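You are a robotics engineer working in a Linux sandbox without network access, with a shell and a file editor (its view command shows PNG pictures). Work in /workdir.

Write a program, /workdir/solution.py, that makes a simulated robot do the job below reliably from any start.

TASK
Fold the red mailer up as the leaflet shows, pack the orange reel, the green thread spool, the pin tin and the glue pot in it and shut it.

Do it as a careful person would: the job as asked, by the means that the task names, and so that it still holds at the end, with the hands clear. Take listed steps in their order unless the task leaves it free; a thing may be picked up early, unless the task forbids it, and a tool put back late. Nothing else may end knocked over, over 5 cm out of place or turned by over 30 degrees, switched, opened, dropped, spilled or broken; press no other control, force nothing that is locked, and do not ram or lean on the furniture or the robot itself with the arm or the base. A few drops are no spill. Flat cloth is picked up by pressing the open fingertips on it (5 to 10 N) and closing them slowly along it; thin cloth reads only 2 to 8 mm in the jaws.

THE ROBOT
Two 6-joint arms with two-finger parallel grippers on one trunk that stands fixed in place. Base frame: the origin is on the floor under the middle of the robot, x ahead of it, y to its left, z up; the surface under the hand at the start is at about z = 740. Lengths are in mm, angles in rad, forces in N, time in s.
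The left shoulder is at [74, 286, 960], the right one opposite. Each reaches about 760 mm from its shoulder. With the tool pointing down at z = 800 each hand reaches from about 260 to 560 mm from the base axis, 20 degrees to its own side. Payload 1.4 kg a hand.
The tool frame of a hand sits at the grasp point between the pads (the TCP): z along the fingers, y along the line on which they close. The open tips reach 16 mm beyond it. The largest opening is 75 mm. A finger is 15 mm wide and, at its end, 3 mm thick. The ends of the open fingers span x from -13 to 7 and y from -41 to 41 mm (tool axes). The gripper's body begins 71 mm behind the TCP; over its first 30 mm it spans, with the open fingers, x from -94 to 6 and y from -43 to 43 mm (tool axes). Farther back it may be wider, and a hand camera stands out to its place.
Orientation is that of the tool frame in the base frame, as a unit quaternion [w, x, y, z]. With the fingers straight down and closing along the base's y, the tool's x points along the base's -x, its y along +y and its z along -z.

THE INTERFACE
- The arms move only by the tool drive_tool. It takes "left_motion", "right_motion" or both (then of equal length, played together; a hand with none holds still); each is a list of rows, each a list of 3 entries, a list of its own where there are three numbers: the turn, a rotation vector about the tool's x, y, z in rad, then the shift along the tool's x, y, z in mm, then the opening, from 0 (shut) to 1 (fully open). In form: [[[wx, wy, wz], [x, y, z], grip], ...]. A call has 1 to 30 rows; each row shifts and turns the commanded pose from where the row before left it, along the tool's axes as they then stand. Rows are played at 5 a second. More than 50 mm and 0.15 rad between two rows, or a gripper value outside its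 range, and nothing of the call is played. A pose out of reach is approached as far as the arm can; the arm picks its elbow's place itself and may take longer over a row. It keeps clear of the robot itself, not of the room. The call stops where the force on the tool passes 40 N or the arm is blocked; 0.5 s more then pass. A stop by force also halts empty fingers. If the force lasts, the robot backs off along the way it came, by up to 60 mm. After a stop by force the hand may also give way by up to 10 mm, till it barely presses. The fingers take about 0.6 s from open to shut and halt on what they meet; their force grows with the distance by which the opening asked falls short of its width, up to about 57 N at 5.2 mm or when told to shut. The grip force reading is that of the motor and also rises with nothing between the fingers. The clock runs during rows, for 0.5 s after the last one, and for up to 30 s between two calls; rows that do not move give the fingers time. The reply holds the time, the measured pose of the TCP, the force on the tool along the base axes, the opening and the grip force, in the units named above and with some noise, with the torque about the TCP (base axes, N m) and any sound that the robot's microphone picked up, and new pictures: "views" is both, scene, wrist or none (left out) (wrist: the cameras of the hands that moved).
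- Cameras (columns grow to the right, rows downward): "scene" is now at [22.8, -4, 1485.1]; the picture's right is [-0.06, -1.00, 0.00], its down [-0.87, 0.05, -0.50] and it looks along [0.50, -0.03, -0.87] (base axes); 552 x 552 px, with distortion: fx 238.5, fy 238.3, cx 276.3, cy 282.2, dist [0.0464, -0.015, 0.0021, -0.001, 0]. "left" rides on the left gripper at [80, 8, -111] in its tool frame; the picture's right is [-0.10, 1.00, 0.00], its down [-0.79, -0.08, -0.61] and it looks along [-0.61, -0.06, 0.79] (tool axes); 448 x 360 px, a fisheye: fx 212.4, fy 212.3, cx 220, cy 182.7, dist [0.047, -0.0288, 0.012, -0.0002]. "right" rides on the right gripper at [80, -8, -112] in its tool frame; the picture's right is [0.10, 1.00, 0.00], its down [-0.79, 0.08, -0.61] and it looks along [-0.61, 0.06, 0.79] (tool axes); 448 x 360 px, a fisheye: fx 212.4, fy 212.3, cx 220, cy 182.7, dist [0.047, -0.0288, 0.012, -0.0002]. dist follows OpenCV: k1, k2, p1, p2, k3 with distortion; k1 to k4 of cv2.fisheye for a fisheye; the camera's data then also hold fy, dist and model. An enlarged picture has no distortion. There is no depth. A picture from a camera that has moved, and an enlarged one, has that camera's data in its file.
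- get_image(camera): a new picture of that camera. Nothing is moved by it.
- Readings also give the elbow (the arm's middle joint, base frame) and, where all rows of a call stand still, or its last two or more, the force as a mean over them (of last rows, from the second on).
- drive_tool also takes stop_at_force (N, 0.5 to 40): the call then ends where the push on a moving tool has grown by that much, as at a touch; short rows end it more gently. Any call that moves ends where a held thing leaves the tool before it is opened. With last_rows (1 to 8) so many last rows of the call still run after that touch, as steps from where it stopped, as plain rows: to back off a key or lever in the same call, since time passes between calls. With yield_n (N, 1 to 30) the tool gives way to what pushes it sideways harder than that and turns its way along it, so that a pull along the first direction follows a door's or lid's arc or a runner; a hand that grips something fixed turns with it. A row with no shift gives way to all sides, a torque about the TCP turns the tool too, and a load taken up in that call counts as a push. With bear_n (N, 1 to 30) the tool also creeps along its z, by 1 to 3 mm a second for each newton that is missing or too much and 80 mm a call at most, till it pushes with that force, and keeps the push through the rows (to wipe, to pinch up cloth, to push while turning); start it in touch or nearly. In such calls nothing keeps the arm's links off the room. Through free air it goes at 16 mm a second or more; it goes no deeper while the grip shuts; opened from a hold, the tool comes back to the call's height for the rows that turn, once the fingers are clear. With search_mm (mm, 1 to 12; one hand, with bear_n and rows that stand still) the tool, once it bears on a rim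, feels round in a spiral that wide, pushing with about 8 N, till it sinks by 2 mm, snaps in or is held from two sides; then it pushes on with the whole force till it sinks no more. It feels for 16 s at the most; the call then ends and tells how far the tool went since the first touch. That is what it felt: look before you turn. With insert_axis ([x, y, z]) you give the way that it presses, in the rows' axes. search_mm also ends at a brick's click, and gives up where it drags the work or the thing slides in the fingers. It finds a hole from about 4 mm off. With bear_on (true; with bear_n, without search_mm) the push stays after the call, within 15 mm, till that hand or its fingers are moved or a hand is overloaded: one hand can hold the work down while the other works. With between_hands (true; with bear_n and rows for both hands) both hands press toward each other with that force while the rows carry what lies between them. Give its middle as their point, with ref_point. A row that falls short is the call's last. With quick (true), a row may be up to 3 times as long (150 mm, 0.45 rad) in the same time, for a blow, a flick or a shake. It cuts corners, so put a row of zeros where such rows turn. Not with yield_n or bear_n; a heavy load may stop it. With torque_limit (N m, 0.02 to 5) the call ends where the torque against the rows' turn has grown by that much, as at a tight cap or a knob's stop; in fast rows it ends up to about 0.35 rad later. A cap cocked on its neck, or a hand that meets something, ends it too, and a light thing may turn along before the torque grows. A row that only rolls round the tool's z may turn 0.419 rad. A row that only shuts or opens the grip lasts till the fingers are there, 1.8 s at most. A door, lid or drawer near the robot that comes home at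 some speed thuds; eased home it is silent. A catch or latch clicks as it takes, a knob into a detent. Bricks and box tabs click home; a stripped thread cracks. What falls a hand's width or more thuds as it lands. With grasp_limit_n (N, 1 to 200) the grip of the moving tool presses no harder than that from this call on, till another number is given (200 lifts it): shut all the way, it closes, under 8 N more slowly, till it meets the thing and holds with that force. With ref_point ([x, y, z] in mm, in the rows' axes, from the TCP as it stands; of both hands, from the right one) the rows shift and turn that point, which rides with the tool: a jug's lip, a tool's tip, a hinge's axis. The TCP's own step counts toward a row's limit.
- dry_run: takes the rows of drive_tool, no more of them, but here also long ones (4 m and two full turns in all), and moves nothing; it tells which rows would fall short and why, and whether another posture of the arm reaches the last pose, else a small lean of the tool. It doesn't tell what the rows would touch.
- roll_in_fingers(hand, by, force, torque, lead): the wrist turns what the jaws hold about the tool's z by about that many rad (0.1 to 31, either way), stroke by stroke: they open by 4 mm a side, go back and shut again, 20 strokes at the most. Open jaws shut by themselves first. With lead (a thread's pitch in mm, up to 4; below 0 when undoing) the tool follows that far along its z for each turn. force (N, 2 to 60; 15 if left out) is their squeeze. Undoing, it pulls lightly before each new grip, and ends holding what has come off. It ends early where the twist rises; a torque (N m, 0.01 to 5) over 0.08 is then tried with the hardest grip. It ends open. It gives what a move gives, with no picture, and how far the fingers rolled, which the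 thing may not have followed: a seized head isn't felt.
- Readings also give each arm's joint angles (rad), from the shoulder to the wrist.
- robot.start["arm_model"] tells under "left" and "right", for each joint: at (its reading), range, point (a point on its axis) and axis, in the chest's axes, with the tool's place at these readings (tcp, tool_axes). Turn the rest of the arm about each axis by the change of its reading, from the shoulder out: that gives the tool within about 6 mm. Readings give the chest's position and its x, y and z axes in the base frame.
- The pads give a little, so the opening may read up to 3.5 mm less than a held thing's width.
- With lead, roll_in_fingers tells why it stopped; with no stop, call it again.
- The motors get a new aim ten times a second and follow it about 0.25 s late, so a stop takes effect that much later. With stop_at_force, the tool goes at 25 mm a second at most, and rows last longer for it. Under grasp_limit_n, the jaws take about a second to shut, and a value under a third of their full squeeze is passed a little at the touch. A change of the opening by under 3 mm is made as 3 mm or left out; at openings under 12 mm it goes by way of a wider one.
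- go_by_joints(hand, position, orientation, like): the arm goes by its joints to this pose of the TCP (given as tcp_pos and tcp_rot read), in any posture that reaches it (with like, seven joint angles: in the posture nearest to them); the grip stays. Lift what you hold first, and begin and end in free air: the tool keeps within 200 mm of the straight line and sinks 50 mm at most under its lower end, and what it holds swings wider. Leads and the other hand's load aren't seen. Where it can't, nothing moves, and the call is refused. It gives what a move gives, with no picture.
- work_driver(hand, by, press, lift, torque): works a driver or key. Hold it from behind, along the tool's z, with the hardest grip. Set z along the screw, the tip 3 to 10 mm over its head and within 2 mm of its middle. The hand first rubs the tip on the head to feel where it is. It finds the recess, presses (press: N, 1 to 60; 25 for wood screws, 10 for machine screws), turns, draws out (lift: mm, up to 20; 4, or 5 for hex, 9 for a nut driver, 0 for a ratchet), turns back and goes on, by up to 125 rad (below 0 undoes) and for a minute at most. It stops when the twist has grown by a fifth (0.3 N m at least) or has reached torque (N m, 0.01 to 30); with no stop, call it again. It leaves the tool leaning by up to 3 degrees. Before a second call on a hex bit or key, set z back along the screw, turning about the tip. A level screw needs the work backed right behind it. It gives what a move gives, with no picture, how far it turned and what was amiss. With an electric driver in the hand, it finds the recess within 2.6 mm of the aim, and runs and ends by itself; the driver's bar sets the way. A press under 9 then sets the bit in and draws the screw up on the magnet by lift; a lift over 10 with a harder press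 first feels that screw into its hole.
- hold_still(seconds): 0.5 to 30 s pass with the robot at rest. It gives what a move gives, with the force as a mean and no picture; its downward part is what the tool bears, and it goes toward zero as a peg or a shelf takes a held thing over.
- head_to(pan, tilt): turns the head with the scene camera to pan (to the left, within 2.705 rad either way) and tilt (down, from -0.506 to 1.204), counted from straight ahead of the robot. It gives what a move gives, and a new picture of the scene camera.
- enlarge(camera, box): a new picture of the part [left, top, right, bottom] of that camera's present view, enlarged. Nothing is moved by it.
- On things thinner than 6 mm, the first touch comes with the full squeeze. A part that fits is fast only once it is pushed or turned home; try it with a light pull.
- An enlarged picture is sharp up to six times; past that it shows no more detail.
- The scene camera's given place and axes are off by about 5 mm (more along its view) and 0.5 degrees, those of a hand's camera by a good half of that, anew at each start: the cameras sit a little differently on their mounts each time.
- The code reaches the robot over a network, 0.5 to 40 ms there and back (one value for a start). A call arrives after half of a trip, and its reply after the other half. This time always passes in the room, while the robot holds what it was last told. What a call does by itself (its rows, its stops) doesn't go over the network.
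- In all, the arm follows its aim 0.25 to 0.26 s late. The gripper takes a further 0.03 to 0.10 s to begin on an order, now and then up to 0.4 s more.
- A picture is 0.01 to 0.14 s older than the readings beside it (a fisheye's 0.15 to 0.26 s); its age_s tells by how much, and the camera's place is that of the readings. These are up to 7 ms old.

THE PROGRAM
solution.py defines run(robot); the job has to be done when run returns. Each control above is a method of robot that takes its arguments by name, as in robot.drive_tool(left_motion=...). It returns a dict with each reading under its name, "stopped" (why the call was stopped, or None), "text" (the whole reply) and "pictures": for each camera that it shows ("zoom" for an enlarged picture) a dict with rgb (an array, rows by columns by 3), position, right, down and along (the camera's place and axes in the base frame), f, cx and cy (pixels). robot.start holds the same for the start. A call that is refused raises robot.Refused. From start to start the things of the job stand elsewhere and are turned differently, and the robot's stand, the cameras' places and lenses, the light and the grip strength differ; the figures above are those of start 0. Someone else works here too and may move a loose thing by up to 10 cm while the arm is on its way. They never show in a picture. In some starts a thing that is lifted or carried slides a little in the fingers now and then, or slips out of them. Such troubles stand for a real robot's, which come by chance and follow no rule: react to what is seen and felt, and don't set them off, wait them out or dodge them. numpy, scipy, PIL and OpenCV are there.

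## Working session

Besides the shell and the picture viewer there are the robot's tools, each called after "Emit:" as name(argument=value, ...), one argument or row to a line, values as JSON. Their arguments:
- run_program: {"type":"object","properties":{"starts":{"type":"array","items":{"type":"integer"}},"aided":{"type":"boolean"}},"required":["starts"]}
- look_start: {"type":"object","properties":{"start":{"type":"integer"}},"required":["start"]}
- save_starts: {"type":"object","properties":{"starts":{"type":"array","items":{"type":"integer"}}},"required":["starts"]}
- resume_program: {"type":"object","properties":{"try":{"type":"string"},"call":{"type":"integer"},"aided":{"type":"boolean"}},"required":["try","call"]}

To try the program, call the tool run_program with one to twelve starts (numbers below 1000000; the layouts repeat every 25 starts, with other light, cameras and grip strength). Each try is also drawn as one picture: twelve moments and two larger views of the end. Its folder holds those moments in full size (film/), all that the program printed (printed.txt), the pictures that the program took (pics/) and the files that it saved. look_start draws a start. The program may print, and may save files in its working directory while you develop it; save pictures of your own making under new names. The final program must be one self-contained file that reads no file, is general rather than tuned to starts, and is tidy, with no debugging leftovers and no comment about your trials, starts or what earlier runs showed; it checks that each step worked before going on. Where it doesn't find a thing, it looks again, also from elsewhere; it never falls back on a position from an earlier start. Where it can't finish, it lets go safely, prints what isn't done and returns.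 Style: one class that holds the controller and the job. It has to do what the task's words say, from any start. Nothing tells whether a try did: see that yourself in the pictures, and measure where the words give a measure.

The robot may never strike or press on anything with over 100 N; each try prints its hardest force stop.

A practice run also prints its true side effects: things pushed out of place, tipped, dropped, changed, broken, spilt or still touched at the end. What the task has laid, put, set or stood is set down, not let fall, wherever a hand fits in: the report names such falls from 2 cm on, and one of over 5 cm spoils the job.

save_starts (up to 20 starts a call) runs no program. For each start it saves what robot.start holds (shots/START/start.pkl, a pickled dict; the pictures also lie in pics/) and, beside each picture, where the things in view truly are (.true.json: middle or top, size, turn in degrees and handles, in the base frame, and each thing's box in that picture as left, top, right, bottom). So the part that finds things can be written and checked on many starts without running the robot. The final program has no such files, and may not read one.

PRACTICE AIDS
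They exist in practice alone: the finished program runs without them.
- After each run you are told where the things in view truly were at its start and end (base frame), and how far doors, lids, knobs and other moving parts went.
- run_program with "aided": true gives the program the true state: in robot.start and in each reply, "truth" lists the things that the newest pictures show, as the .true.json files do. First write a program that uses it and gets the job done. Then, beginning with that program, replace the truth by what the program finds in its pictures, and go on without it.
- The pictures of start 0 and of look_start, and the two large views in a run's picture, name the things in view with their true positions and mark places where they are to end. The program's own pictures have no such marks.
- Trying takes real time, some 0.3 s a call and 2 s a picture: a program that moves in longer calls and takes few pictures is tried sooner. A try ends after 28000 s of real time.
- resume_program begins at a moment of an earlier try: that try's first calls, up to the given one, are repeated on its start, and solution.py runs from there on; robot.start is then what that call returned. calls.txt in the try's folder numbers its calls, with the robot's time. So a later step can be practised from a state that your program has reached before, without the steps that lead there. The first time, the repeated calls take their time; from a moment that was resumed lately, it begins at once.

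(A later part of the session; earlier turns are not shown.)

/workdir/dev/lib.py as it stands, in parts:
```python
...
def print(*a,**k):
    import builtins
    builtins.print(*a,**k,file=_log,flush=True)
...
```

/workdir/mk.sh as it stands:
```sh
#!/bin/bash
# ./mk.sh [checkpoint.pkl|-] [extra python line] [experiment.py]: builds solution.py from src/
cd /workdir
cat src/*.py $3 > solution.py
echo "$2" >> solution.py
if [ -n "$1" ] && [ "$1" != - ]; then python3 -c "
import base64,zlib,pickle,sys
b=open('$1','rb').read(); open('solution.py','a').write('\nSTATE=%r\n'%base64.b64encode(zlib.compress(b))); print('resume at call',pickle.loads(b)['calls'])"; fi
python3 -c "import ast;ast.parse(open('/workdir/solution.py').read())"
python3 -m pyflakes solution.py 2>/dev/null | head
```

```bash
cd /workdir && cat src/60_fold.py
```

```text
    # ---------------------------------------------------------------- folding

    def beside(self, hand, out, up, tilt, opening=0.0, finger=0, inward=0.0, lift=0.0, ahead=0.0, roll=90, veer=0,
               forward=0.0, lean=0):
        """A waypoint in line with the box's edges: out toward the hand's own side, and ahead, of the box's middle.

        The hand leans inward, turned forward by veer. With roll 90 its fingers are one behind the other,
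        the outer one being finger 1; with roll 0 they are side by side.
        """
        side, axes = SIDE[hand], spin((self.pose[2] + 45) % 90 - 45)
        return stop(self.at([0, 0, 0]) + axes @ [ahead, side * out, up],
                    axes @ pointing(side * (veer - 90), tilt, -side * roll) @ turn([0, -np.radians(lean), 0]), opening,
                    axes @ [forward, -side * inward, lift], side * finger)

    def on_arc(self, hand, hinge, angle, radius, tilt, squeeze=0.0, drive=0.0, **options):
        """A waypoint on an arc round a hinge (out, up), pushing toward the hinge (squeeze) and along the arc (drive)."""
        cos, sin = np.cos(np.radians(angle)), np.sin(np.radians(angle))
        return self.beside(hand, hinge[0] + radius * cos, hinge[1] + radius * sin, tilt,
                           inward=squeeze * cos + drive * sin, lift=drive * cos - squeeze * sin, **options)

    def polar(self, hand, hinge, finger=0):
        """Angle and radius of a fingertip about a hinge (out, up)."""
        side, axes = SIDE[hand], spin((self.pose[2] + 45) % 90 - 45)
        _, out, up = axes.T @ (self.fingertip(hand, side * finger) - self.at([0, 0, 0])) * [1, side, 1] - [0, *hinge]
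        return np.degrees(np.arctan2(up, out)), np.hypot(out, up)

    def pry(self, hand, hinge, length, need, squeeze=15.0, ahead=0.0):
        """Crease a flat panel up by the friction of a fingertip on its edge; need is the force that this takes.

        Where the tip slips off early, the edge stays a little raised, and the next bite gets under it.
        """
        def goal(angle, squeeze, drive, radius=length - 2):
            return self.on_arc(hand, (hinge, 2), angle, radius, 15, squeeze, drive, opening=24, finger=1, ahead=ahead)

        for _ in range(5):
            self.land(60, False, **{hand: goal(-2, 0, -1.5, length + 7)})
            self.move(1.2, rest=0, **{hand: goal(-2, 4, -1.5)})
            self.move(3, rest=0, **{hand: goal(-2, squeeze, -2)})
            self.move(3, **{hand: [goal(2, squeeze, need / 2), goal(12, squeeze, need)]})
            angle, bite = 0, squeeze
            for _ in range(7):
                reached, radius = self.polar(hand, (hinge, 2), 1)
                self.where(hand, f'pry {reached:.0f} {radius:.1f}' + self.told())  #DBG
                slipped = reached > 90 or radius < length - 10 and reached < 55
                if slipped:
                    break
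                angle, bite = reached, bite * (0.55 if reached > angle + 14.5 else 0.91)
                if angle > 39:
                    break
                self.move(4, **{hand: goal(angle + 13, bite, need + 1.2)})
            self.move(5, **{hand: [goal(angle + 13 * slipped, 0, need), goal(max(angle, 20), 0, 0, length + 8),
                                   goal(20, 0, 0, length + 22)]})
            if angle > 28:
                return
        raise Setback('the edge of the card cannot be lifted')

    def crush(self, hand, hinge, until, tilt, ahead=0.0):
        """Press a panel that leans inward further down, harder and harder, till it is folded that far."""
        for press in (7, 9, 11, 13, 15, 18):
            goal = self.on_arc(hand, hinge, until + 4, 48, tilt, ahead=ahead)
            self.move(4, **{hand: self.altered(goal, push=(0, 0, -press))})
            self.where(hand, f'crush {self.polar(hand, hinge)[0] % 360:.0f}' + self.told())  #DBG
            if self.polar(hand, hinge)[0] % 360 > until - 4:
                break

    def hold(self, hand, out, tilt, ahead=0.0, brace=3.0):
        """Hold the card down under shut fingers."""
        self.land(**{hand: self.beside(hand, out, CARD, tilt, lift=-25, ahead=ahead)})
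        self.move(4, rest=0, **{hand: self.beside(hand, out, CARD, tilt, lift=-25, ahead=ahead, inward=brace)})

    def lift_flap(self):
        """Crease the tuck flap up a little, so that a finger gets under the lid."""
        self.slide_blank()
        self.hold('left', -165, 40, brace=6)
        self.pry('right', 225.2, 52.8, 3.2)
        self.rise(*HANDS)
        self.stand_back()
        self.folds['flap'] = 25

    def flap_is_up(self):
        self.survey({'flap': 40})
        return self.folds['flap'] > 9

    def raise_walls(self):
        """Fold the front and the back wall well past upright, so that they stay up."""
        def front(angle, radius, tilt=35, drive=0.0):
            return self.on_arc('left', (56.5, 2), angle, radius, tilt, 0, drive, ahead=-25)

        def back(angle, radius, tilt, drive=0.0):
            return self.on_arc('right', (56.5, 2), angle, radius, tilt, 0, drive)

        if self.folds['front'] > 70:
            self.carry(LID_RIGHT)
        elif self.folds['front'] < 15:
            self.slide_blank()
        self.hold('right', 30, 45, -25)
        if self.folds['front'] < 15:
            self.pry('left', 56.5, 58.5, 4.5, ahead=-25)
        else:
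            self.land(60, False, left=front(8, 76))
        self.move(8, rest=0, left=[front(8, 76), front(6, 50)])
        self.move(5, left=[front(25, 47, 35, 4), front(50, 47, 40, 4), front(75, 47, 50, 4), front(100, 47, 58, 4),
                           front(120, 48, 62, 4), front(140, 49, 62, 7)])
        self.move(4, left=self.altered(front(152, 46, 62), push=(0, 0, -9)))
        self.where('left', 'pressed'); self.peek()  #DBG
        self.rise('right')
        self.crush('left', (56.5, 2), 169, 54, -25)
        self.move(4, left=self.altered(front(156, 46, 62), push=(0, 0, -8)))
        self.where('left', 'alone'); self.peek()  #DBG
        flap = np.radians(self.folds['flap'])
        depth = 163 + 52.8 * (np.cos(flap) - 0.55 * np.sin(flap))
        self.land(check=False, right=back(0.5, 232, 54))
        for way in ([back(0.5, depth, 54), back(7, depth - 10, 64, 1), back(20, 172, 68, 1.3)],
                    [back(35, 155, 68, 1.3), back(50, 145, 68, 1.3), back(70, 120, 62, 1.5), back(85, 80, 55, 2)],
                    [back(98, 52, 50, 3), back(115, 48, 42, 4)], [back(134, 47, 32, 5)]):
            self.move(6, right=way)
        self.move(6, right=self.altered(back(138, 46, 28), push=(0, 0, -6)))
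        self.move(10, left=[front(135, 49, 62, 1), front(105, 48, 62), front(70, 48, 62), front(20, 130, 55)])
        self.peek()  #DBG
        self.crush('right', (56.5, 2), 169, 28)
        self.move(8, rest=0, right=[back(130, 50, 38, 1), back(100, 52, 48), back(70, 56, 50), back(50, 130, 45)])
        self.rise('left')
        self.stand_back()
        self.folds.update({'front': 88, 'back': 88, **{ear: -25 for ear in EARS}})

    def walls_are_up(self):
        self.survey({'back': 40, 'front': 40, **{ear: 20 for ear in EARS}})
        return min(self.folds['front'], self.folds['back']) > 60

    def carry(self, target=LID_AWAY):
        """Take the box by its front wall and slide it to a pose, in as many grips as the wrist needs."""
        def grip(pose, roll):
            return stop(on_table(pose, [0, -56.5, 30]), pointing(pose[2], 0, roll), 0)

        for _ in range(5):
            self.survey({'back': 10})
            if not off_by(self.pose, target, (15, 20, 5)):
                return
            wanted = np.r_[target[:2] - self.pose[:2], wrap(target[2] - self.pose[2])]
            poses = np.linspace(self.pose, self.pose + wanted, 10)
            ways = [list(takewhile(lambda goal: self.posture('left', goal)[1] > 0.1,
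                                   (grip(pose, roll) for pose in poses))) for roll in (0, 180)]
            way = max(ways, key=len)
            if len(way) < 2:
                break
            self.swing(rest=0, left=self.altered(way[0], (-30, 170, 60), opening=50))
            self.move(15, left=self.altered(way[0], (0, 0, 50), opening=50))
            self.make_sure()
            self.move(15, left=self.altered(way[0], opening=50))
            self.move(10, rest=2, left=way[0])
            self.where('left', 'gripped'); self.peek()  #DBG
            self.pose = poses[len(way) - 1]
            self.move(10, left=[self.altered(goal, (0, 0, 1)) for goal in way])
            self.move(10, left=self.altered(way[-1], opening=30))
            self.move(15, rest=0, left=[self.altered(way[-1], (0, 0, 50), opening=30),
                                        self.altered(way[-1], (-30, 170, 60), opening=30)])
            self.stand_back('left')
        raise Setback('the box does not come into place')

    def pin_floor(self, hand, out, veer=90, brace=0.0):
        """Hold the box down by its floor, reaching in over the front wall."""
        goal = self.beside(hand, out, CARD, 35, lift=-22, roll=0, veer=veer, ahead=10)
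        self.swing(rest=0, **{hand: self.aside(hand, self.drawn_back(goal, 80))})
        self.move(**{hand: self.drawn_back(goal, 80)})
        self.make_sure()
        self.move(12, rest=0, **{hand: self.altered(goal, (0, 0, 10))})
        self.move(4, **{hand: [self.altered(goal), goal]})
        self.move(4, **{hand: self.beside(hand, out, CARD, 35, lift=-22, roll=0, veer=veer, ahead=10, inward=brace)})
        self.where(hand, 'hold')  #DBG
        self.make_sure()

    def turn_ears(self, hand):
        """Sweep both ears on this hand's side inward, well past square, while the other hand holds the floor."""
        def goal(end, angle, radius, drive=0.0, up=18.0):
            cos, sin = np.cos(np.radians(angle)), np.sin(np.radians(angle))
            return self.beside(hand, 90 + radius * cos, up, 57, inward=drive * sin, forward=-end * drive * cos,
                               ahead=end * (56.5 - radius * sin), veer=np.clip(angle, *((35, 42) if end > 0 else (0, 10))))

        self.carry()
        other, ears = OTHER[hand], {1: ('back ear', -SIDE[hand]), -1: ('front ear', -SIDE[hand])}
        self.pin_floor(other, 30)
        for end in [end for end, ear in ears.items() if self.folds[ear] < 83]:
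            self.swing(rest=0, **{hand: goal(end, -20, 130, up=70)})
            self.move(15, rest=0, **{hand: [goal(end, -45, 90), goal(end, -70, 54)]})
            angles = np.array([-45, -22, 0, 22, 44, 66, 88, 108, 126, 140, 150, 156 + 2 * end])
            lows = np.interp(angles, [44, 100], [end < 0, 0])
            self.follow(hand, [goal(end, angle, 36 + 6 * low, np.clip(angle / 20 + 1, 0, 1.5), 19.5 + 1.5 * end - 7 * low)
                               for angle, low in zip(angles, lows)])
            self.where(hand, 'ear'); self.peek()  #DBG
            self.folds[ears[end]] = 88
            self.move(8, rest=0, **{hand: [goal(end, 125, 34, up=30), goal(end, 85, 30, up=42), goal(end, 50, 35, up=48),
                                           goal(end, 10, 130, up=80)]})
            self.where(hand, 'left' + self.told())  #DBG
        self.stand_back(hand)
        self.withdraw(other)

    def ears_are_in(self, hand):
        self.survey({'back': 12})
        self.gauge('front', 65, 105)
        return min([self.gauge((ear, -SIDE[hand]), -50, 115) for ear in ('front ear', 'back ear')]) >= 83

    def square_walls(self, hand):
        """Nudge the back and the front wall upright, so that their ears lie low enough for a side to close over them."""
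        def back(out, ahead, forward=0.0):
            return self.beside(hand, out, 100, 34, ahead=ahead, forward=forward)

        def front(out, up, ahead, forward=0.0):
            return self.beside(hand, out, up, 45, ahead=ahead, forward=forward, veer=50, roll=0)

        self.swing(rest=0, **{hand: back(190, 95)})
        self.move(15, rest=0, **{hand: back(100, 100)})
        self.follow(hand, [back(100, ahead, -0.5) for ahead in (80, 72, 68, 66, 65)])
        self.where(hand, 'back' + self.told())  #DBG
        self.move(12, rest=0, **{hand: [back(100, 90), back(200, 90), back(200, 0)]})
        self.where(hand, 'back' + self.told())  #DBG
        self.swing(rest=0, **{hand: front(130, 70, -95)})
        self.move(15, rest=0, **{hand: front(70, 45, -80)})
        self.move(5, **{hand: front(65, 45, -58, 4)})
        self.where(hand, 'front' + self.told())  #DBG
        self.move(12, rest=0, **{hand: [front(70, 45, -80), front(130, 70, -95)]})
        self.where(hand, 'front' + self.told())  #DBG

    def roll_side(self, hand):
        """Raise the side on this hand's side, and roll its inner wall over the ears till its tabs click."""
        def arc(height, angle, radius, opening=0, drive=1.0, pull=0.0):
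            return self.on_arc(hand, (93.3, height), angle, radius, 45, -pull, drive, opening=opening, finger=-1,
                               lean=31, ahead=-5)

        def astride(out, up, tilt, opening):
            return self.beside(hand, out, up, tilt, opening, 1, lean=31, ahead=-5)

        self.carry()
        other, side = OTHER[hand], -SIDE[hand]
        self.pin_floor(other, 36, 82, 3)
        if min(self.folds['front'], self.folds['back']) < 87:
            self.square_walls(hand)
        self.pry(hand, 159, 58, 2.5, 10)
        self.peek()  #DBG
        self.move(10, rest=0, **{hand: [arc(2, 10, 150, drive=0), arc(2, 2, 140, drive=0)]})
        self.move(6, **{hand: [arc(2, 3, 112, drive=0), arc(2, 18, 102), arc(2, 38, 96), arc(2, 58, 91),
                               arc(2, 78, 88, 30), arc(2, 92, 88, 66)]})
        self.where(hand, 'up'); self.peek()  #DBG
        self.follow(hand, [arc(60, angle, radius, 66, 3.5, 1.5) for angle, radius in
                           ((108, 32), (125, 35), (143, 39), (161, 43), (178, 46))])
        self.where(hand, 'over' + self.told())  #DBG
        self.move(4, **{hand: [astride(95, 17, 32, 56), astride(95, 14, 22, 46), astride(96, 12, 15, 39)]})
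        self.where(hand, 'astride'); self.peek()  #DBG
        self.withdraw(other)
        self.heard = ''
        self.move(4, **{hand: astride(104, 10, -7, 36)})
        for opening in (29, 23, 18, 14, 11):
            self.grip(hand, opening)
            self.where(hand, f'pinch {self.reply[hand + "_gripper_force"]} ' + self.told())  #DBG
            if self.heard.count('click') >= 2:
                break
        self.grip(hand, 34)
        self.withdraw(hand)
        self.folds.update({(name, side): 90 for name in ('outer', 'top', 'inner')})
        if self.side_stands(hand):
            self.press_side(hand)

    def side_stands(self, hand):
        side = -SIDE[hand]
        self.survey({(name, side): 45 for name in ('outer', 'top', 'inner')})
        if self.folds['outer', side] < 78:
            return False
        self.folds.update({(name, side): 90 for name in ('outer', 'top', 'inner', 'front ear', 'back ear')},
                          front=90, back=90)
        return True

    def press_side(self, hand):
        """Press a side's inner wall down till its tabs are home."""
        def goal(up, press=0):
            return self.beside(hand, 85, up, 20, lift=-press, roll=-90, veer=90)

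        self.swing(rest=0, **{hand: self.aside(hand, goal(120))})
        self.move(rest=0, **{hand: [goal(120), goal(75)]})
        self.follow(hand, [goal(72), goal(70)])
        for press in (4, 10, 16):
            self.move(4, **{hand: goal(62, press)})
            self.where(hand, f'press {press}' + self.told())  #DBG
        self.withdraw(hand)

    def turn_wing(self, hand):
        """Sweep the lid's wing on this hand's side forward, well past square."""
        def goal(angle, radius, drive=0.0):
            cos, sin = np.cos(np.radians(angle)), np.sin(np.radians(angle))
            return self.beside(hand, 82 + radius * cos, 100, 45, inward=drive * sin, forward=-drive * cos,
                               ahead=58 - radius * sin, veer=np.clip(angle, 12, 48))

        self.carry()
        other = OTHER[hand]
        self.pin_floor(other, 30)
        self.swing(rest=0, **{hand: goal(-18, 120)})
        self.move(15, rest=0, **{hand: [goal(-40, 60), goal(-50, 40)]})
        self.follow(hand, [goal(angle, 33, np.clip(angle / 15 + 1.5, 0, 2.5))
                           for angle in (-22, 0, 22, 44, 66, 88, 108, 126, 142, 156, 168, 174)])
        self.where(hand, 'wing'); self.peek()  #DBG
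        self.folds['wing', -SIDE[hand]] = 82
        self.move(8, rest=0, **{hand: [goal(140, 33), goal(115, 33), goal(80, 35), goal(45, 45), goal(25, 130)]})
        self.stand_back(hand)
        self.where(hand, 'left' + self.told())  #DBG
        self.withdraw(other)

    def wing_is_in(self, hand):
        wing = 'wing', -SIDE[hand]
        self.survey({wing: 30, 'lid': 10, 'flap': 15})
        return self.folds[wing] > 82
```

```bash
cd /workdir && cat src/70_items.py src/80_shut.py src/99_run.py
```

```text
    # ---------------------------------------------------------------- finding, picking up and setting aside the items

    def map_table(self):
        """Note where the table has room to set a thing down, and where its near edge is."""
        view = self.overview()
        grid = table_grid((480, 0), (400, 750), 5)
        top = laid_on(grid, view, view.table | view.card)
        top = cv2.morphologyEx(top, cv2.MORPH_CLOSE, cv2.getStructuringElement(cv2.MORPH_ELLIPSE, (19, 19)))
        self.room = grid[5 * cv2.distanceTransform(top, cv2.DIST_L2, 5) > 50]
        self.table_edge = np.median(self.room[:, 0][np.unique(self.room[:, 1], return_index=True)[1]]) - 50
        self.log('table edge', self.table_edge, 'y', self.room[:, 1].min(), self.room[:, 1].max())  #DBG

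    def spot(self, item, view, middle, half, least=0.5):
        """Note an item's place if the view shows it in this area."""
        score, place, yaw = spot_item(view, item, middle, half, max(half) / 200 + 0.4)
        t = self.truth.get(item.name)  #DBG
        self.log('spot', item.name, round(score, 2), place if t is None or place is None else (place[:2], 'err', (place - t['centre'])[:2], (yaw - t['yaw'] + 90) % 180 - 90 if item.size[0] > item.size[1] else ''))  #DBG
        if score > least:
            item.place, item.yaw = place, yaw
            item.hand = item.hand or ('left' if place[1] > self.pose[1] else 'right')
        return score > least

    def search_table(self, item, least):
        """Look for an item from the head: where it last was, then all over the table."""
        side = SIDE[item.hand] if item.hand else 1
        areas = [((500, y * side), (320, 240)) for y in (330, -330, 0, 620, -620)]
        return any(self.spot(item, self.close_up(table_grid(middle, half, 20).reshape(-1, 3), 5), middle, half, least)
                   for middle, half in ([] if item.place is None else [(item.place[:2], (130, 130))]) + areas)

    def find_item(self, item):
        """Find an item; if it does not show, look again with the hands elsewhere, and be less strict."""
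        if self.search_table(item, 0.5):
            return
        self.swing(**{hand: self.altered(self.parked(hand), (-190, 60 * SIDE[hand], 40)) for hand in HANDS})
        found = self.search_table(item, 0.5) or self.search_table(item, 0.3)
        self.stand_back()
        if not found:
            raise Setback(f'the {item.name} is not to be seen')

    @staticmethod
    def at_item(place, grip, opening=OPEN, up=0.0):
        """The waypoint of a grip on an item that stands at this place."""
        return stop(spin(grip.heading) @ [grip.past, 0, 0] + [*place[:2], TABLE + 8 + up],
                    pointing(grip.heading, grip.tilt), opening)

    def ease_of(self, item, place, grip):
        """How well a grip at a place suits the arm and keeps clear of the other things; below 0 it won't do."""
        goal = self.at_item(place, grip)
        margin = min(self.posture(item.hand, pose)[1] for pose in (goal, self.drawn_back(goal, 60)))
        parts = goal.point + np.array([[0, 42, -5], [0, -42, -5], [86, 0, -135]]) @ goal.tool.T
        things = [(other.place, other.size[0] / 2, other.size[2]) for other in self.items
                  if other is not item and other.place is not None]
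        things.append((self.at([0, 0, 0]), 105, 0.7 * self.folds['front']))
        gaps = [np.hypot(np.maximum(np.linalg.norm((parts - centre)[:, :2], axis=1) - radius, 0),
                         np.maximum(parts[:, 2] - TABLE - height, 0)) - [6, 6, 24] for centre, radius, height in things]
        return min(100 * margin - 4, np.min(gaps[:-1] if self.folds['front'] < 45 else gaps, initial=25))

    def grips_on(self, item, packing):
        """The grips on an item that will do, best first. To be packed it needs a given one."""
        oblong = item.size[0] > item.size[1]
        turns = range(90, 450, 180 if packing else 90) if oblong else range(0, 360, 15)
        outward = np.degrees(np.arctan2(item.place[1] - 300 * SIDE[item.hand], item.place[0] - 60))
        grips = [SimpleNamespace(heading=wrap(item.yaw + turned), turned=turned, tilt=tilt,
                                 past=item.past if packing else 4, width=item.size[turned % 180 != 90])
                 for turned in turns for tilt in ([item.tilt] if packing else (5, 15, 24, 30, 35, 40, 44))]
        for grip in grips:
            grip.ease = self.ease_of(item, item.place, grip)
        return sorted((grip for grip in grips if grip.ease > 0),
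                      key=lambda grip: abs(grip.tilt - 28) / 4 + abs(wrap(grip.heading - outward)) / 12 - grip.ease)

    def draw_in(self, item):
        """Hook shut fingertips over the far edge of an item that is out of reach of a grip, and drag it nearer."""
        hand, side = item.hand, SIDE[item.hand]
        heading = np.degrees(np.arctan2(item.place[1] - 300 * side, item.place[0] - 60))
        outward, round_one = spin(heading)[:, 0], item.size[0] == item.size[1]
        half = 0.5 / np.abs(spin(heading if round_one else item.yaw).T @ outward / item.size).max()
        hook = stop(item.place + (half + 8) * outward + [0, 0, item.size[2] / 2],
                    pointing(heading + 15 * side, 63, -90 * side), 0, (0, 0, -3))
        self.swing(rest=0, **{hand: self.drawn_back(self.altered(hook, (0, 0, 20)), 70)})
        self.follow(hand, [self.altered(hook, (0, 0, up)) for up in (25, 12, 6)])
        self.move(3, **{hand: hook})
        self.move(4, **{hand: [self.altered(hook, -by * outward, push=hook.push - 2 * outward) for by in (12, 110)]})
        self.where(hand, 'drag')  #DBG
        self.move(5, rest=0, **{hand: self.altered(hook, [0, 0, 25] - 107 * outward)})

    def pick(self, item, grip):
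        """Close in on an item, check from the hand that it is still there, and take it."""
        hand = item.hand
        self.swing(rest=0, **{hand: self.drawn_back(self.at_item(item.place, grip, up=50), 60)})
        self.move(rest=2, **{hand: self.drawn_back(self.at_item(item.place, grip), 35)})
        score, place, _ = spot_item(self.hand_view(hand), item, item.place[:2], (70, 70), 1)
        self.log('hand sees', round(score, 2), place is not None and spin(grip.heading).T @ (place - item.place))  #DBG
        if score < 0.4 or np.abs(spin(grip.heading).T @ (place - item.place) / [20, 11, 1]).max() > 1:
            raise Setback(f'the {item.name} is no longer where it was')
        self.follow(hand, [self.at_item(item.place, grip, up=up) for up in (26, 10, 0)], 8)
        self.where(hand, 'pick')  #DBG
        self.grip(hand, 0)
        self.log('width', self.arms[hand].width, self.reply[hand + '_gripper_force'])  #DBG
        if abs(self.arms[hand].width - grip.width + 1) > 7:
            raise Setback(f'the grip missed the {item.name}')
        self.load = SimpleNamespace(item=item, hand=hand, grip=grip, place=item.place)
        self.move(10, rest=0, **{hand: self.at_item(item.place, grip, 0, 36)})

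    def let_go(self, hand, by=8):
        """Open the jaws round what they have set down, once it is sure that they still hold it."""
        item, self.load = self.load.item, None
        self.where(hand, 'set ' + str(self.truth.get(item.name, {}).get('centre')))  #DBG
        if self.arms[hand].width < min(item.size) - 6:
            raise Setback(f'the {item.name} has slipped out of the fingers')
        self.grip(hand, min(self.arms[hand].width + by + 2, OPEN))

    def put_down(self, place, grip):
        """Set the held item down on the table."""
        item, hand = self.load.item, self.load.hand
        self.move(25, rest=0, **{hand: self.at_item(place, grip, 0, 36)})
        self.move(6, **{hand: self.at_item(place, grip, 0)})
        item.place = np.r_[place[:2], TABLE + item.size[2] / 2]
        self.let_go(hand, 30)

    def put_back(self):
        """Take the held item back to where it was picked up, unless it is lost."""
        hand = self.load.hand
        if self.arms[hand].width < min(self.load.item.size) - 6:
            self.load = None
            return
        if abs(self.fingertip(hand)[1] - self.pose[1]) < 150 and self.folds['front'] > 45:
            lifted = self.altered(self.arms[hand].goal, (-20, 0, TABLE + 95 - self.fingertip(hand)[2]), opening=0)
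            self.move(12, rest=0, **{hand: [lifted, self.aside(hand, lifted)]})
        self.put_down(self.load.place, self.load.grip)

    def parking(self, item, grip, edge):
        """A free place beyond the lane's edge for an item, and how to hold it there to leave it ready for packing."""
        spots = self.room[(SIDE[item.hand] * (self.room[:, 1] - edge) > 0) & (self.room[:, 0] > 380)]
        for other in self.items:
            if other is not item:
                spots = spots[np.linalg.norm((spots - other.place)[:, :2], axis=1) > 105]
        if len(spots) == 0:
            raise Setback(f'there is no room for the {item.name}')
        place = min(spots, key=lambda spot: np.hypot(spot[0] - 410, 2 * (spot[1] - edge)))
        oblong = item.size[0] > item.size[1]

        def merit(down):
            askew = abs(wrap(2 * (down.heading - grip.turned + 90))) / 8 if oblong else abs(down.heading) / 40
            return min(self.ease_of(item, place, down), 12) - askew

        return place, max((SimpleNamespace(**{**vars(grip), 'heading': heading}) for heading in range(-120, 121, 10)),
                          key=merit)

    def set_aside(self, item, lane):
        """Get an item out of the lane (least and most y) in which the mailer is folded, ready to be packed."""
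        hand, side = item.hand, SIDE[item.hand]
        edge = lane[side > 0] + side * item.size[0] / 2
        for _ in range(5):
            self.find_item(item)
            if side * (item.place[1] - edge) > -12 and any(grip.ease > 8 for grip in self.grips_on(item, True)):
                return
            grips = self.grips_on(item, False)
            if grips:
                place, down = self.parking(item, grips[0], edge)
                self.log('aside', item.name, vars(grips[0]), place, down.heading)  #DBG
                self.pick(item, grips[0])
                self.put_down(place, down)
            else:
                self.draw_in(item)
            self.rise(hand, by=60)
            self.stand_back(hand)
        raise Setback(f'the {item.name} cannot be set aside')

    def clear_lane(self):
        """Move the items out of the way of the blank on its way to where it is creased, and of the hands that fold it."""
        self.map_table()
        swept = np.vstack([face for pose in slide_way(self.pose, LID_RIGHT) for face in corners(pose, FLAT)])
        lane = min(-380, swept[:, 1].min() - 30), max(330, swept[:, 1].max() + 30)
        self.log('lane', lane)  #DBG
        for item in self.items:
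            self.find_item(item)
        for item in sorted(self.items, key=lambda item: -abs(item.place[1])):
            self.set_aside(item, lane)

    # ---------------------------------------------------------------- packing

    def in_box(self, item, out, ahead, up=0.0, opening=0.0):
        return self.beside(item.hand, out, CARD + 8 + up, item.tilt, opening, ahead=ahead, roll=0, veer=90)

    def gate(self, item, out, opening=0.0):
        """Waypoints from beside the box to over its front wall, in front of the wings."""
        return [self.in_box(item, 190, -40, 36, opening), self.in_box(item, 160, -40, 78, opening),
                self.in_box(item, out, -40, 78, opening)]

    def lower_in(self, item, out, ahead, up=0.0, opening=0.0):
        """Waypoints from over the front wall down into the box."""
        return [self.in_box(item, out, max(ahead - 34, item.past + item.size[1] / 2 - 47), 66, opening),
                self.in_box(item, out, ahead, up, opening)]

    def leave_box(self, item, out, ahead):
        hand, opening = item.hand, self.arms[item.hand].goal.opening
        self.move(12, rest=0, **{hand: self.lower_in(item, out, ahead, 0, opening)[0]})
        self.move(rest=0, **{hand: self.gate(item, out, opening)[:0:-1]})
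        self.stand_back(hand)

    def inside(self, item):
        """Where an item is (out, ahead) from the box's middle."""
        ahead, left, _ = spin((self.pose[2] + 45) % 90 - 45).T @ (item.place - self.at([0, 0, 0]))
        return SIDE[item.hand] * left, ahead

    def set_in(self, item):
        """Take an item from the table and set it down in the box."""
        hand, (out, ahead) = item.hand, np.add(item.entry, [0, item.past])
        grip = self.grips_on(item, True)[0]
        self.log('pack', item.name, vars(grip))  #DBG
        self.pick(item, grip)
        self.move(25, **{hand: self.gate(item, out)[0]})
        self.make_sure()
        self.move(20, rest=0, **{hand: self.gate(item, out)[1:]})
        self.move(8, rest=0, **{hand: self.lower_in(item, out, ahead, 5)})
        self.where(hand, 'entry' + self.told())  #DBG
        out, ahead = np.add(item.spot, [0, item.past])
        self.move(5, **{hand: [self.in_box(item, out, ahead, 5), self.in_box(item, out, ahead, -1)]})
        self.peek()  #DBG
        item.place = self.in_box(item, *item.spot).point
        self.let_go(hand)
        self.leave_box(item, out, ahead)

    def shove(self, item):
        """Push an item sideways over the box's floor to where it is stowed."""
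        hand, (out, ahead) = item.hand, self.inside(item)
        way, ahead = np.sign(item.stowed - out), np.clip(ahead, -16, 24) + 5
        reach = item.size[0] / 2 + 0.2 * item.size[2]
        start, end = out - way * (reach + 9), item.stowed - way * reach
        self.swing(rest=0, **{hand: self.gate(item, start)[1]})
        self.move(rest=0, **{hand: self.gate(item, start)[2]})
        self.move(10, rest=0, **{hand: self.lower_in(item, start, ahead)})
        self.follow(hand, [self.in_box(item, out, ahead) for out in np.linspace(start, end, 3)], 4)
        self.where(hand, 'shoved' + self.told()); self.peek()  #DBG
        self.move(6, rest=0, **{hand: self.in_box(item, end - 6 * way, ahead)})
        self.leave_box(item, end - 6 * way, ahead)

    def pack(self, item):
        """Get an item to its place in the box."""
        for _ in range(5):
            self.carry()
            if not self.spot(item, self.view, self.pose[:2], (60, 95), 0.2):
                self.set_aside(item, (-200, 200))
                self.set_in(item)
            elif abs(self.inside(item)[0] - item.stowed) > 7:
                self.shove(item)
            else:
                return
        raise Setback(f'the {item.name} does not come to its place in the box')

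    # ---------------------------------------------------------------- shutting

    def on_cover(self, panel, lid, flap, distance):
        """A point (ahead, up) of the lid's or the flap's outer face, that far past their crease; its inward normal."""
        axes, origin = panel_frames([0, 0, 0], {**self.folds, 'back': 90, 'lid': lid, 'flap': flap})[panel]
        return (axes @ [0, 225.2 + distance, -2] + origin - [0, 0, TABLE])[1:], axes[1:, 2]

    def at_cover(self, point, tilt, opening, push, finger=-1, out=0):
        """A waypoint for the right hand's lower (-1) or upper (1) fingertip, coming from the front."""
        return self.beside('right', out, point[1], tilt, opening, finger, ahead=point[0], roll=-90, veer=62,
                           forward=push[0], lift=push[1])

    def backstop(self, out=0, ahead=64, force=0.0):
        """A waypoint for the left hand behind the back wall."""
        return self.beside('left', out, 40, 55 - out / 12, ahead=ahead, veer=out / 7 - 5, forward=-force)

    def tuck_flap(self):
        """Fold the flap and swing the lid down with one fingertip, till the flap is in behind the front wall."""
        def on_edge(lid, flap, press=0.0, off=0.0):
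            tilt = 80 - max(lid, ajar)
            cos, sin = np.cos(np.radians(tilt + 3)), np.sin(np.radians(tilt + 3))
            point = self.on_cover('flap', max(lid, ajar), flap, 52.8)[0] + [13 * sin - off * cos, 13 * cos + off * sin - 1.6]
            return self.at_cover(point, tilt, 62, [press * cos, -press * sin])

        def on_face(lid, flap, opening=62, drive=0.0):
            point, normal = self.on_cover('flap', max(lid, ajar), flap, 37)
            return self.at_cover(point, 81 - 1.04 * max(lid, ajar), opening,
                                 (3.8 + drive / 3) * normal + drive * normal[::-1] * [1, -1])

        def astride(lid, flap):
            (lower, inward), (upper, down) = self.on_cover('flap', lid, flap, 37), self.on_cover('lid', lid, flap, -22)
            level, rise = (upper - lower) * [1.13, 1]
            return self.at_cover(lower, np.degrees(np.arctan2(rise, level)), np.hypot(level, rise),
                                 4.6 * inward + 2.6 * down)

        self.swing(rest=0, left=self.backstop(150, 80))
        self.move(rest=0, left=self.backstop(0, 73))
        self.follow('left', [self.backstop(0, ahead) for ahead in (69, 66, 64)])
        self.where('left', 'stop' + self.told())  #DBG
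        ajar, flap = min(self.folds['lid'] + self.folds['back'] - 90, 46), self.folds['flap']
        self.swing(rest=0, right=self.aside('right', on_edge(ajar, flap, off=40)))
        self.move(rest=0, right=on_edge(ajar, flap, off=40))
        self.follow('right', [on_edge(ajar, flap, off=14), on_edge(ajar, flap, off=8)])
        self.move(4, right=[on_edge(ajar, flap + 2, 2)] + [on_edge(lid, fold, 3.5) for lid, fold in
                                                           ((0, 42), (1, 58), (3, 76)) if fold > flap + 5])
        self.where('right', 'edge' + self.told())  #DBG
        lead, shift = np.zeros(3), np.zeros(3)
        for goal in ([on_face(lid, 82) for lid in (10, 22, 34)]
                     + [on_face(43, 86), on_face(44, 100, 56, 0.8), on_face(44, 114, 47, 1.6)]
                     + [astride(51, 115), astride(58, 114), astride(64, 112), astride(71, 108)]):
            force = max(0, goal.push[0] - 1.2)
            self.move(5, right=self.altered(goal, lead + shift, push=goal.push), left=self.backstop(force=force))
            shift = np.maximum(self.fingertip('left') - self.backstop().point, 0) * [1, 0, 0]
            lead = np.clip(lead + 0.5 * (goal.point + shift - self.fingertip('right', goal.finger)), -12, 12)
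            self.where('right', f'{goal.opening:.0f}' + self.told())  #DBG
        self.peek()  #DBG

    def press_lid(self):
        """Swing the lower finger clear of the front wall and press the lid home under the upper one."""
        def on_lid(lid, press):
            point, normal = self.on_cover('lid', lid, 90, -22)
            return self.at_cover(point, 36, 64, press * normal, 1, -12)

        self.move(4, right=on_lid(72, 3), left=self.altered(self.arms['left'].goal, (4, 0, 0)))
        self.where('right', self.told())  #DBG
        self.move(3, right=[on_lid(80, 3.5), on_lid(88, 4), on_lid(90, 9)])
        self.where('right', self.told())  #DBG
        self.move(4, rest=0, right=[on_lid(90, 0), self.altered(on_lid(90, 0), (-5, 0, 25))])
        self.move(15, rest=0, right=self.altered(on_lid(90, 0), (-10, -200, 90)),
                  left=[self.backstop(0, 73), self.backstop(170, 74)])
        self.stand_back()

    def shut(self):
        """Shut the lid, with its wings inside the side walls and its flap inside the front wall."""
        if self.folds['lid'] < 20:
            self.carry()
            self.survey({'lid': 10, 'flap': 20})
        self.tuck_flap()
        self.press_lid()
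        self.folds.update(lid=90, flap=90)

    def is_shut(self):
        """Look from above and from the side how far the lid and its flap are folded."""
        self.survey({'lid': 50})
        pose = self.pose
        self.swing(rest=2, right=self.beside('right', 160, 95, 45, OPEN, ahead=45, veer=0))
        self.fit_mailer(self.hand_view('right'), {'lid': 50, 'flap': 45})
        self.pose = pose
        self.stand_back('right')
        return self.folds['lid'] > 84

    # ---------------------------------------------------------------- the job

    def achieve(self, act, check):
        """Take a step till it has worked, standing back after each setback. A step without a check checks itself."""
        for _ in range(4):
            try:
                try:
                    act()
                    if not check:
                        return True
                except Setback as setback:
                    print('Setback:', setback)
                    self.log('== SETBACK', setback); self.peek('==')  #DBG
                    self.retreat()
                if check and check():
                    return True
                self.log('== failed', self.told())  #DBG
            except Setback as setback:
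                print('Setback:', setback)
                self.log('== SETBACK2', setback)  #DBG
                self.retreat()
            if globals().get('ONCE') or any(12 < self.folds['outer', s] < 85 for s in (1, -1)): break  #DBG
        return False

    def steps(self):
        """The steps of the job: what each does, how, and how it is checked."""
        steps = [('finding the mailer', self.calibrate, None),
                 ('making room for it', self.clear_lane, None),
                 ('creasing the tuck flap', self.lift_flap, self.flap_is_up),
                 ('raising the front and back walls', self.raise_walls, self.walls_are_up)]
        for what, act, check in (('turning in the {} ears', self.turn_ears, self.ears_are_in),
                                 ('rolling the {} side', self.roll_side, self.side_stands),
                                 ('folding the {} wing', self.turn_wing, self.wing_is_in)):
            steps += [(what.format(hand), partial(act, hand), partial(check, hand)) for hand in HANDS[::-1]]
        steps += [(f'packing the {item.name}', partial(self.pack, item), None) for item in self.items]
        return steps + [('shutting the lid', self.shut, self.is_shut)]

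    def run(self):
        steps = self.steps()
        names = 'cal lane flap walls ears1 ears side1 sides wing1 wings tin reel pot spool shut'.split()  #DBG
        for index, (_, act, check) in enumerate(steps):
            if hasattr(self, 'stage') and index <= names.index(self.stage): continue  #DBG
            if not self.achieve(act, check):
                print('Not done:', ', '.join(step[0] for step in steps[index:]))
                return
            self.stage = names[index]; self.log('==', self.stage, self.told()); self.checkpoint(self.stage)  #DBG
            if self.stage == globals().get('LAST'): return  #DBG
        print('The mailer is folded, packed and shut.')


def run(robot):
    if 'STATE' in globals(): j = MailerPacker(robot); j.restore(); return j.run()  #DBG
    MailerPacker(robot).run()
```

```bash
cd /workdir && cat sides.py && python3 sides.py 076 | cut -c1-260 && cat V.sh ed.py
```

```text
import re,glob,sys
for d in sorted(glob.glob(f'/workdir/runs/{sys.argv[1]}*')):
    st={}; line=''
    for l in open(d+'/log.txt'):
        st.update({k:int(v) for k,v in re.findall(r'(\w+)=(-?\d+)',l)})
        m=re.match(r'#(\d+) (up|over|astride|pinch|press \d+|== side|== failed|!! heard)',l)
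        if not m: continue
        t=m[2]
        if t=='up': h='r' if ' r ' in l[:12] else 'le'; line=f"{d[14:]} #{m[1]} {h} "; continue
        if not line: continue
        S=lambda:f"{st.get(h+'ow')}/{st.get(h+'wt')}/{st.get(h+'iw')}"
        tt=re.search(r' t(\d+) ',l); tt='' if not tt or tt[1] in '01' else 'T'+tt[1]
        if t=='over': line+=f"w{st['frw']},{st['bw']} e{st.get(h+'fre')},{st.get(h+'be')} over {S()} "
        elif t=='astride': line+='e'+re.sub(r'\s+',' ',re.search(r'e (\[.*?\])',l)[1])+' '
        elif t=='pinch': line+=f"p{S()}{tt} "
        elif t.startswith('press'): line+=f"P{S()}{tt} "
        elif t=='!! heard': line+='click'*l.count('click')+' '
        else: print(line,t[3:]); line=''
076_start10 #503 r w87,89 e92,90 over 90/94/11 e[-0.8 2.6 4.5] p90/82/82 p89/76/95 p90/71/104 p90/69/109 p90/79/102 P90/80/99 clickclick P90/80/99 P90/82/98  side
076_start10 #597 le w88,88 e90,90 over 90/97/9 e[1.6 2.7 3.6] p89/80/86 p89/75/95 p90/70/107 p90/70/110 p90/70/110 P90/70/109 P90/70/109 P90/70/109  side
076_start13 #418 r w92,86 e90,90 over 90/65/42 e[-1.1 1.3 3.3] p90/86/77 p90/76/93 p90/70/102 p90/69/106 p90/69/110  failed
076_start15 #393 r w92,90 e90,90 over 90/68/38 e[-0.5 0.7 1.1] p90/85/79 p89/76/93 p90/70/103 p90/68/108 p90/74/107 P90/80/100 clickclick P90/80/99 P90/83/96  side
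076_start15 #476 le w91,89 e90,90 over 90/72/34 e[1. 1.4 3. ] p90/85/79 p90/75/94 p90/71/102 p90/69/108 p90/68/110  failed
076_start19 #372 r w91,89 e90,90 over 90/95/11 e[-1.4 3.2 6.2] p90/86/77 p90/74/95 p90/70/103 p90/69/109 p90/78/102 clickclick P90/81/98 P90/81/98 P90/84/96  side
076_start19 #466 le w91,89 e90,90 over 90/92/12 e[1.1 2.8 3.6] p90/84/80 p90/74/96 p90/70/104 p90/69/109 p90/70/110 P90/70/109 P90/70/109 P90/70/108  side
076_start20 #355 r w90,88 e90,90 over 90/91/11 e[-1.4 2.7 3.5] p90/85/79 p90/75/94 p90/70/104 p90/69/108 p90/70/110 P90/70/109 P90/69/109 P90/70/109  side
076_start20 #448 le w90,88 e90,90 over 90/93/10 e[-0. 1.4 3. ] p90/83/82 p90/74/96 p90/69/105 p90/69/108 p90/69/111  failed
076_start25 #422 r w90,89 e90,90 over 90/85/20 e[-1.8 2.3 3.6] p90/82/84 p90/74/96 p90/70/103 p90/69/110 p90/70/110 P90/70/109 P90/70/109 P90/70/109  side
076_start25 #517 le w90,89 e90,90 over 90/94/11 e[0.9 0.6 4. ] p90/89/73 p90/74/96 p90/71/101 p90/68/108 p90/72/108 P90/70/109 P90/70/109 P90/70/109  side
076_start3 #425 r w92,88 e91,90 over 90/67/34 e[-1.5 0.2 0.5] p90/89/72 p90/75/93 p90/71/102 p90/69/108 p90/68/110 P48/57/58T79 P48/57/58T79 P48/57/58T79  failed
076_start4 #402 r w92,88 e90,90 over 90/68/32 e[-0.4 2.7 3.9] p90/83/82 p89/77/93 p90/71/104 p90/80/99 clickclick p90/82/98 P90/82/97 P90/82/97 P90/85/94  side
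076_start4 #497 le w91,88 e90,90 over 90/92/12 e[0.2 1.3 2.9] p90/82/83 p90/74/97 p90/69/105 p90/69/110 p90/69/111 P90/70/109 P90/70/109 P90/70/109  side
076_start8 #442 r w90,90 e90,90 over 90/91/11 e[0. 2.2 5.2] p90/86/78 p90/76/92 p90/70/102 p90/69/108 p90/80/100 clickclick P90/81/98 P90/81/98 P90/82/97  side
076_start8 #502 le w90,90 e90,90 over 90/93/13 e[-0.7 9.2 -2.9] p89/87/78 p90/73/97 p90/69/106 p90/69/109 p90/70/110 clickclick P90/82/97 P90/82/97 P90/86/93  side
#!/bin/bash
# ./V.sh run_start from to [width]
awk -v a=$2 -v b=$3 '{n=substr($1,2)+0; if(n>=a&&n<=b)print}' /workdir/runs/$1/log.txt | sed 's/  */ /g; s/\[ /[/g; s/\.0\([],}) ]\)/\1/g; s/\. / /g; s/\.\]/]/g; s/np.float64//g; s/array//g; s/ true//; s/ dq.*//' | cut -c1-${4:-220}
def sub(p,a,b,n=1):
    p=__import__('glob').glob(f'/workdir/src/{p}*')[0]
    s=open(p).read(); assert a in s,(p,a); open(p,'w').write(s.replace(a,b) if n==0 else s.replace(a,b,n))
def between(p,a,b,new):
    p=__import__('glob').glob(f'/workdir/src/{p}*')[0]
    s=open(p).read(); i=s.index(a); k=s.index(b,i) if b else len(s); open(p,'w').write(s[:i]+new+s[k:])
```

```bash
cd /workdir && ./V.sh 076_start20 335 420 230
```

```text
#337 back| [411, -3] -90 t0 lebe=85 lefre=90 bw=89 frw=82 rbe=85 r [99.6 64.8 99.8] e [0.7 -0.3 -2.6] F [0.5 10 -0.9] w 0.0
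#338 back| [411, -3] -90 t0 lebe=85 lefre=90 bw=89 frw=82 r [200.4 1.3 100.5] e [0.4 1.3 0.5] F [-0.4 6.6 -1.4] w 0.0
#338 !! margin ['right'] -0.02
#339 !! margin ['right'] -0.01
#341 front| [412, -3] -90 t0 rfre=88 lefre=90 lebe=85 bw=89 frw=92 rbe=85 r [64.5 -57.4 47.3] e [-0.5 0.6 2.3] F [3.6 -9.5 3.6] w 0.0
#341 !! margin ['right'] -0.02
#342 front| [412, -3] -90 t0 lebe=85 lefre=90 bw=89 frw=90 rfre=88 r [128.9 -93.2 70.4] e [-1.1 1.8 0.4] F [-4.1 3.6 -3.8] w 0.0
#348 pry 16 53.4| [412, -3] -90 t0 riw=8 rwt=8 lebe=85 lefre=90 bw=89 frw=90 rbe=85 r [210.3 1.8 16.8] e [-3.5 1.8 3.2] F [10.1 -0.8 -3.1] w 24.7
#349 pry 35 56.3| [412, -3] -90 t0 riw=14 lebe=85 lefre=90 rwt=15 bw=89 frw=90 row=2 rbe=85 rfre=88 r [205.2 0.9 34.2] e [-2.8 0.9 4.9] F [5.4 -0.4 -3.3] w 24.3
#350 pry 50 58.2| [412, -3] -90 t0 riw=15 lebe=85 lefre=90 bw=89 rwt=29 frw=90 rbe=85 rfre=88 r [196.3 1.6 46.7] e [-0.3 1.6 3.1] F [5.5 0.1 -2 ] w 24.3
#352 | [412, -3] -90 t0 lebe=85 lefre=90 bw=89 frw=90 rwt=9
#355 up r [89.2 -1.7 92.5] e [-1 3.3 2.5] F [2.8 1.1 4.4] w 65.7
#356 | [412, -3] -90 t0 rwt=20 riw=5 row=87 rfre=89 lefre=90 lebe=85 bw=88 frw=90 rbe=89
#361 over| [412, -3] -90 t0 row=90 rfre=90 rwt=91 riw=11 rbe=90 lefre=90 lebe=85 bw=88 frw=90 r [50.7 -6.9 54.7] e [0.3 -2 -4.2] F [3.2 -3.3 5.8] w 65.7
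#362 astride r [94.6 -2.3 15.5] e [-1.4 2.7 3.5] F [5 -4.8 5.5] w 38.0
#363 | [412, -3] -90 t0 riw=45 row=90 rfre=90 rwt=99 rbe=90 lefre=90 lebe=85 bw=88 frw=90
#369 pinch 6.2 | [414, -2] -89 t1 riw=79 row=90 rfre=93 rwt=85 rbe=93 frw=90 bw=88 lefre=90 r [79.9 2 11.7] e [-6.2 7 3.9] F [4.4 -2.6 2.7] w 27.7
#370 !! stopped in row 1 (right hand): the held thing left the tool; the commanded pose is now the measured one
#370 pinch 5.8 | [415, 2] -89 t1 riw=94 row=90 rfre=94 rwt=75 rbe=93 frw=90 bw=88 lefre=90 r [79.5 4.1 13.2] e [-6.6 9.1 5.4] F [0.1 -0.6 0.9] w 21.7
#371 !! stopped in row 2 (right hand): the held thing left the tool; the commanded pose is now the measured one
#371 pinch 5 | [416, 6] -89 t1 row=90 riw=104 rfre=92 rwt=70 rbe=92 frw=90 bw=88 lefre=90 r [77.7 4.8 13.4] e [-8.4 9.8 5.6] F [0.3 0.5 1.4] w 16.7
#372 !! stopped in row 2 (right hand): the held thing left the tool; the commanded pose is now the measured one
#372 pinch 4.3 | [417, 8] -89 t1 row=90 riw=108 rfre=92 rwt=69 rbe=91 frw=90 bw=88 lefre=90 r [77.2 5.4 13.5] e [-8.9 10.4 5.6] F [0.7 0.7 0.2] w 13.7
#373 !! stopped in row 1 (right hand): the held thing left the tool; the commanded pose is now the measured one
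#373 pinch 5.9 | [417, 9] -89 t1 row=90 riw=110 rfre=90 rwt=70 rbe=90 frw=90 bw=88 lefre=90 r [76.7 5.9 14 ] e [-9.4 10.9 6.1] F [0.5 0 0.3] w 10.3
#379 survey [420.2 9.1 -89.3] {('outer', 1): 91, ('top', 1): 42, ('inner', 1): 90} 197 0.91 0.158 | [417, 9] -89 t0 
#384 press 4| [417, 9] -89 t0 rwt=70 riw=109 row=90 rbe=90 rfre=90 bw=88 frw=90 tfl=23 r [80.4 6.1 64 ] e [-4.6 6.1 2 ] F [4.3 -5.5 0.9] w 0.0
#385 press 10| [417, 9] -89 t0 rwt=69 riw=109 row=90 rbe=90 rfre=90 bw=88 frw=90 tfl=23 r [79 5.4 61.1] e [-6 5.4 -0.9] F [4.2 -4.9 6.6] w 0.0
#386 press 16| [417, 9] -89 t0 rwt=70 riw=109 row=90 rbe=90 rfre=90 bw=88 frw=90 tfl=23 r [77.3 4.7 60.2] e [-7.7 4.7 -1.8] F [1.2 -4.5 11 ] w 0
#391 survey [420.4 7.2 -89.3] {('outer', 1): 90, ('top', 1): 43, ('inner', 1): 90} 228 0.82 0.031 | [417, 7] -90 t0 
#391 == side1 | [417, 7] -90 t0 
#392 survey [419.8 7.5 -89.3] {'back': 89} 258 0.93 0.035 | [417, 7] -90 t0 
#395 survey [419.7 7.4 -89.4] {} 192 0.93 0.045 | [417, 7] -90 t0 rwt=70 frw=90 rfre=90 riw=109 row=90 rbe=90 tfl=23 bw=88
#398 hold r [22.3 10.2 2.7] e [-13.7 0.2 -0.3] F [0.1 -0.3 16.9] w 0
#399 survey [420.2 7.3 -89.2] {} 212 0.93 0.039 | [417, 7] -89 t0 riw=109 bw=88 row=90 rbe=90 frw=90 rfre=90 rwt=70 lebe=85 lefre=90
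#405 pry 8 56.9| [417, 7] -89 t0 riw=109 bw=88 row=90 rbe=90 frw=90 rfre=90 rwt=70 leow=3 l [-215.3 7.5 10.1] e [-1.6 7.5 -3.6] F [-9.2 1.7 -3 ] w 24.3
#406 pry 16 57.1| [417, 7] -89 t0 leiw=5 riw=109 bw=88 lewt=5 row=90 rbe=90 frw=90 rfre=90 rwt=70 leow=3 l [-213.8 7.8 18.2] e [-2.6 7.8 -4 ] F [-9.9 0 -2.8] w 24.3
#407 pry 26 57.3| [417, 7] -89 t0 leiw=13 riw=109 bw=88 lewt=13 row=90 rbe=90 frw=90 rfre=90 rwt=70 l [-210.4 7.7 27.1] e [-2.7 7.7 -2.4] F [-8.8 2.1 -2 ] w 24.3
#408 pry 31 57.0| [417, 7] -89 t0 leiw=15 riw=109 bw=88 lewt=15 row=90 rbe=90 frw=90 rfre=90 rwt=70 l [-208 7.9 31.1] e [-5.5 7.9 -6.2] F [-8.8 1.7 -2.7] w 24.3
#409 pry 33 57.0| [417, 7] -89 t0 leiw=15 riw=109 bw=88 row=90 lewt=16 rbe=90 frw=90 rfre=90 rwt=70 l [-206.7 7.1 33.2] e [-7.2 7.1 -7.5] F [-7.8 1.8 -2.3] w 24.3
#410 pry 36 58.0| [417, 7] -89 t0 leiw=15 riw=109 bw=88 row=90 lewt=18 rbe=90 frw=90 rfre=90 rwt=70 l [-206 8.2 36 ] e [-8.2 8.2 -6.5] F [-7.4 1.7 -2.3] w 24.3
#411 pry 38 57.9| [417, 7] -89 t0 leiw=15 riw=109 bw=88 row=90 rbe=90 lewt=20 frw=90 rfre=90 rwt=70 l [-204.6 8.2 37.7] e [-8.8 8.2 -6.5] F [-7 2.4 -1.7] w 24.3
#414 | [417, 7] -89 t0 riw=109 bw=88 row=90 rbe=90 frw=90 rfre=90 rwt=70 lewt=6
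#416 !! stopped in row 4 (left hand): the force on the tool passed its limit at 40 N (the readings are from after the stop); the commanded pose is now the measured one
#416 == SETBACK stopped in row 4 (left hand): the force on the tool passed its limit at 40 N (the readings are from after the stop); the commanded pose is now the measured one
#417 == | [417, 7] -89 t0 riw=108 bw=88 row=90 rbe=90 frw=90 rfre=90 rwt=70 lewt=6
```

```bash
cd /workdir && cat > ex/p1.py <<'EOF'

def run(robot):
    def tell(r, tag):
        t = {x['name']: x for x in r.get('truth') or []}
        print(tag, r['right_opening'], r['right_gripper_force'], [l for l in r['text'].split('\n') if 'heard' in l or 'stopped' in l], {k[11:]: round(v['now'], 1) for k, v in t.items() if 'now' in v and 'right' in k and abs(v['now']) > 1}, t.get('red mailer', {}).get('centre'), t.get('red mailer', {}).get('tilt'))
    for o in (7, 4, 0, 0, 15, 30):
        r = robot.drive_tool(right_motion=[[[0, 0, 0], [0, 0, 0], o / 75]] * 2, views='scene')
        tell(r, o)
EOF
./mk.sh - "" ex/p1.py; sed -n 368,376p runs/076_start20/calls.txt | cut -c1-200
```

```text
368 665.2 s drive_tool
369 666.3 s drive_tool
370 667.5 s drive_tool
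371 668.3 s drive_tool
372 669.1 s drive_tool
373 669.8 s drive_tool
374 671.0 s drive_tool
375 671.7 s drive_tool
376 673.2 s drive_tool
```

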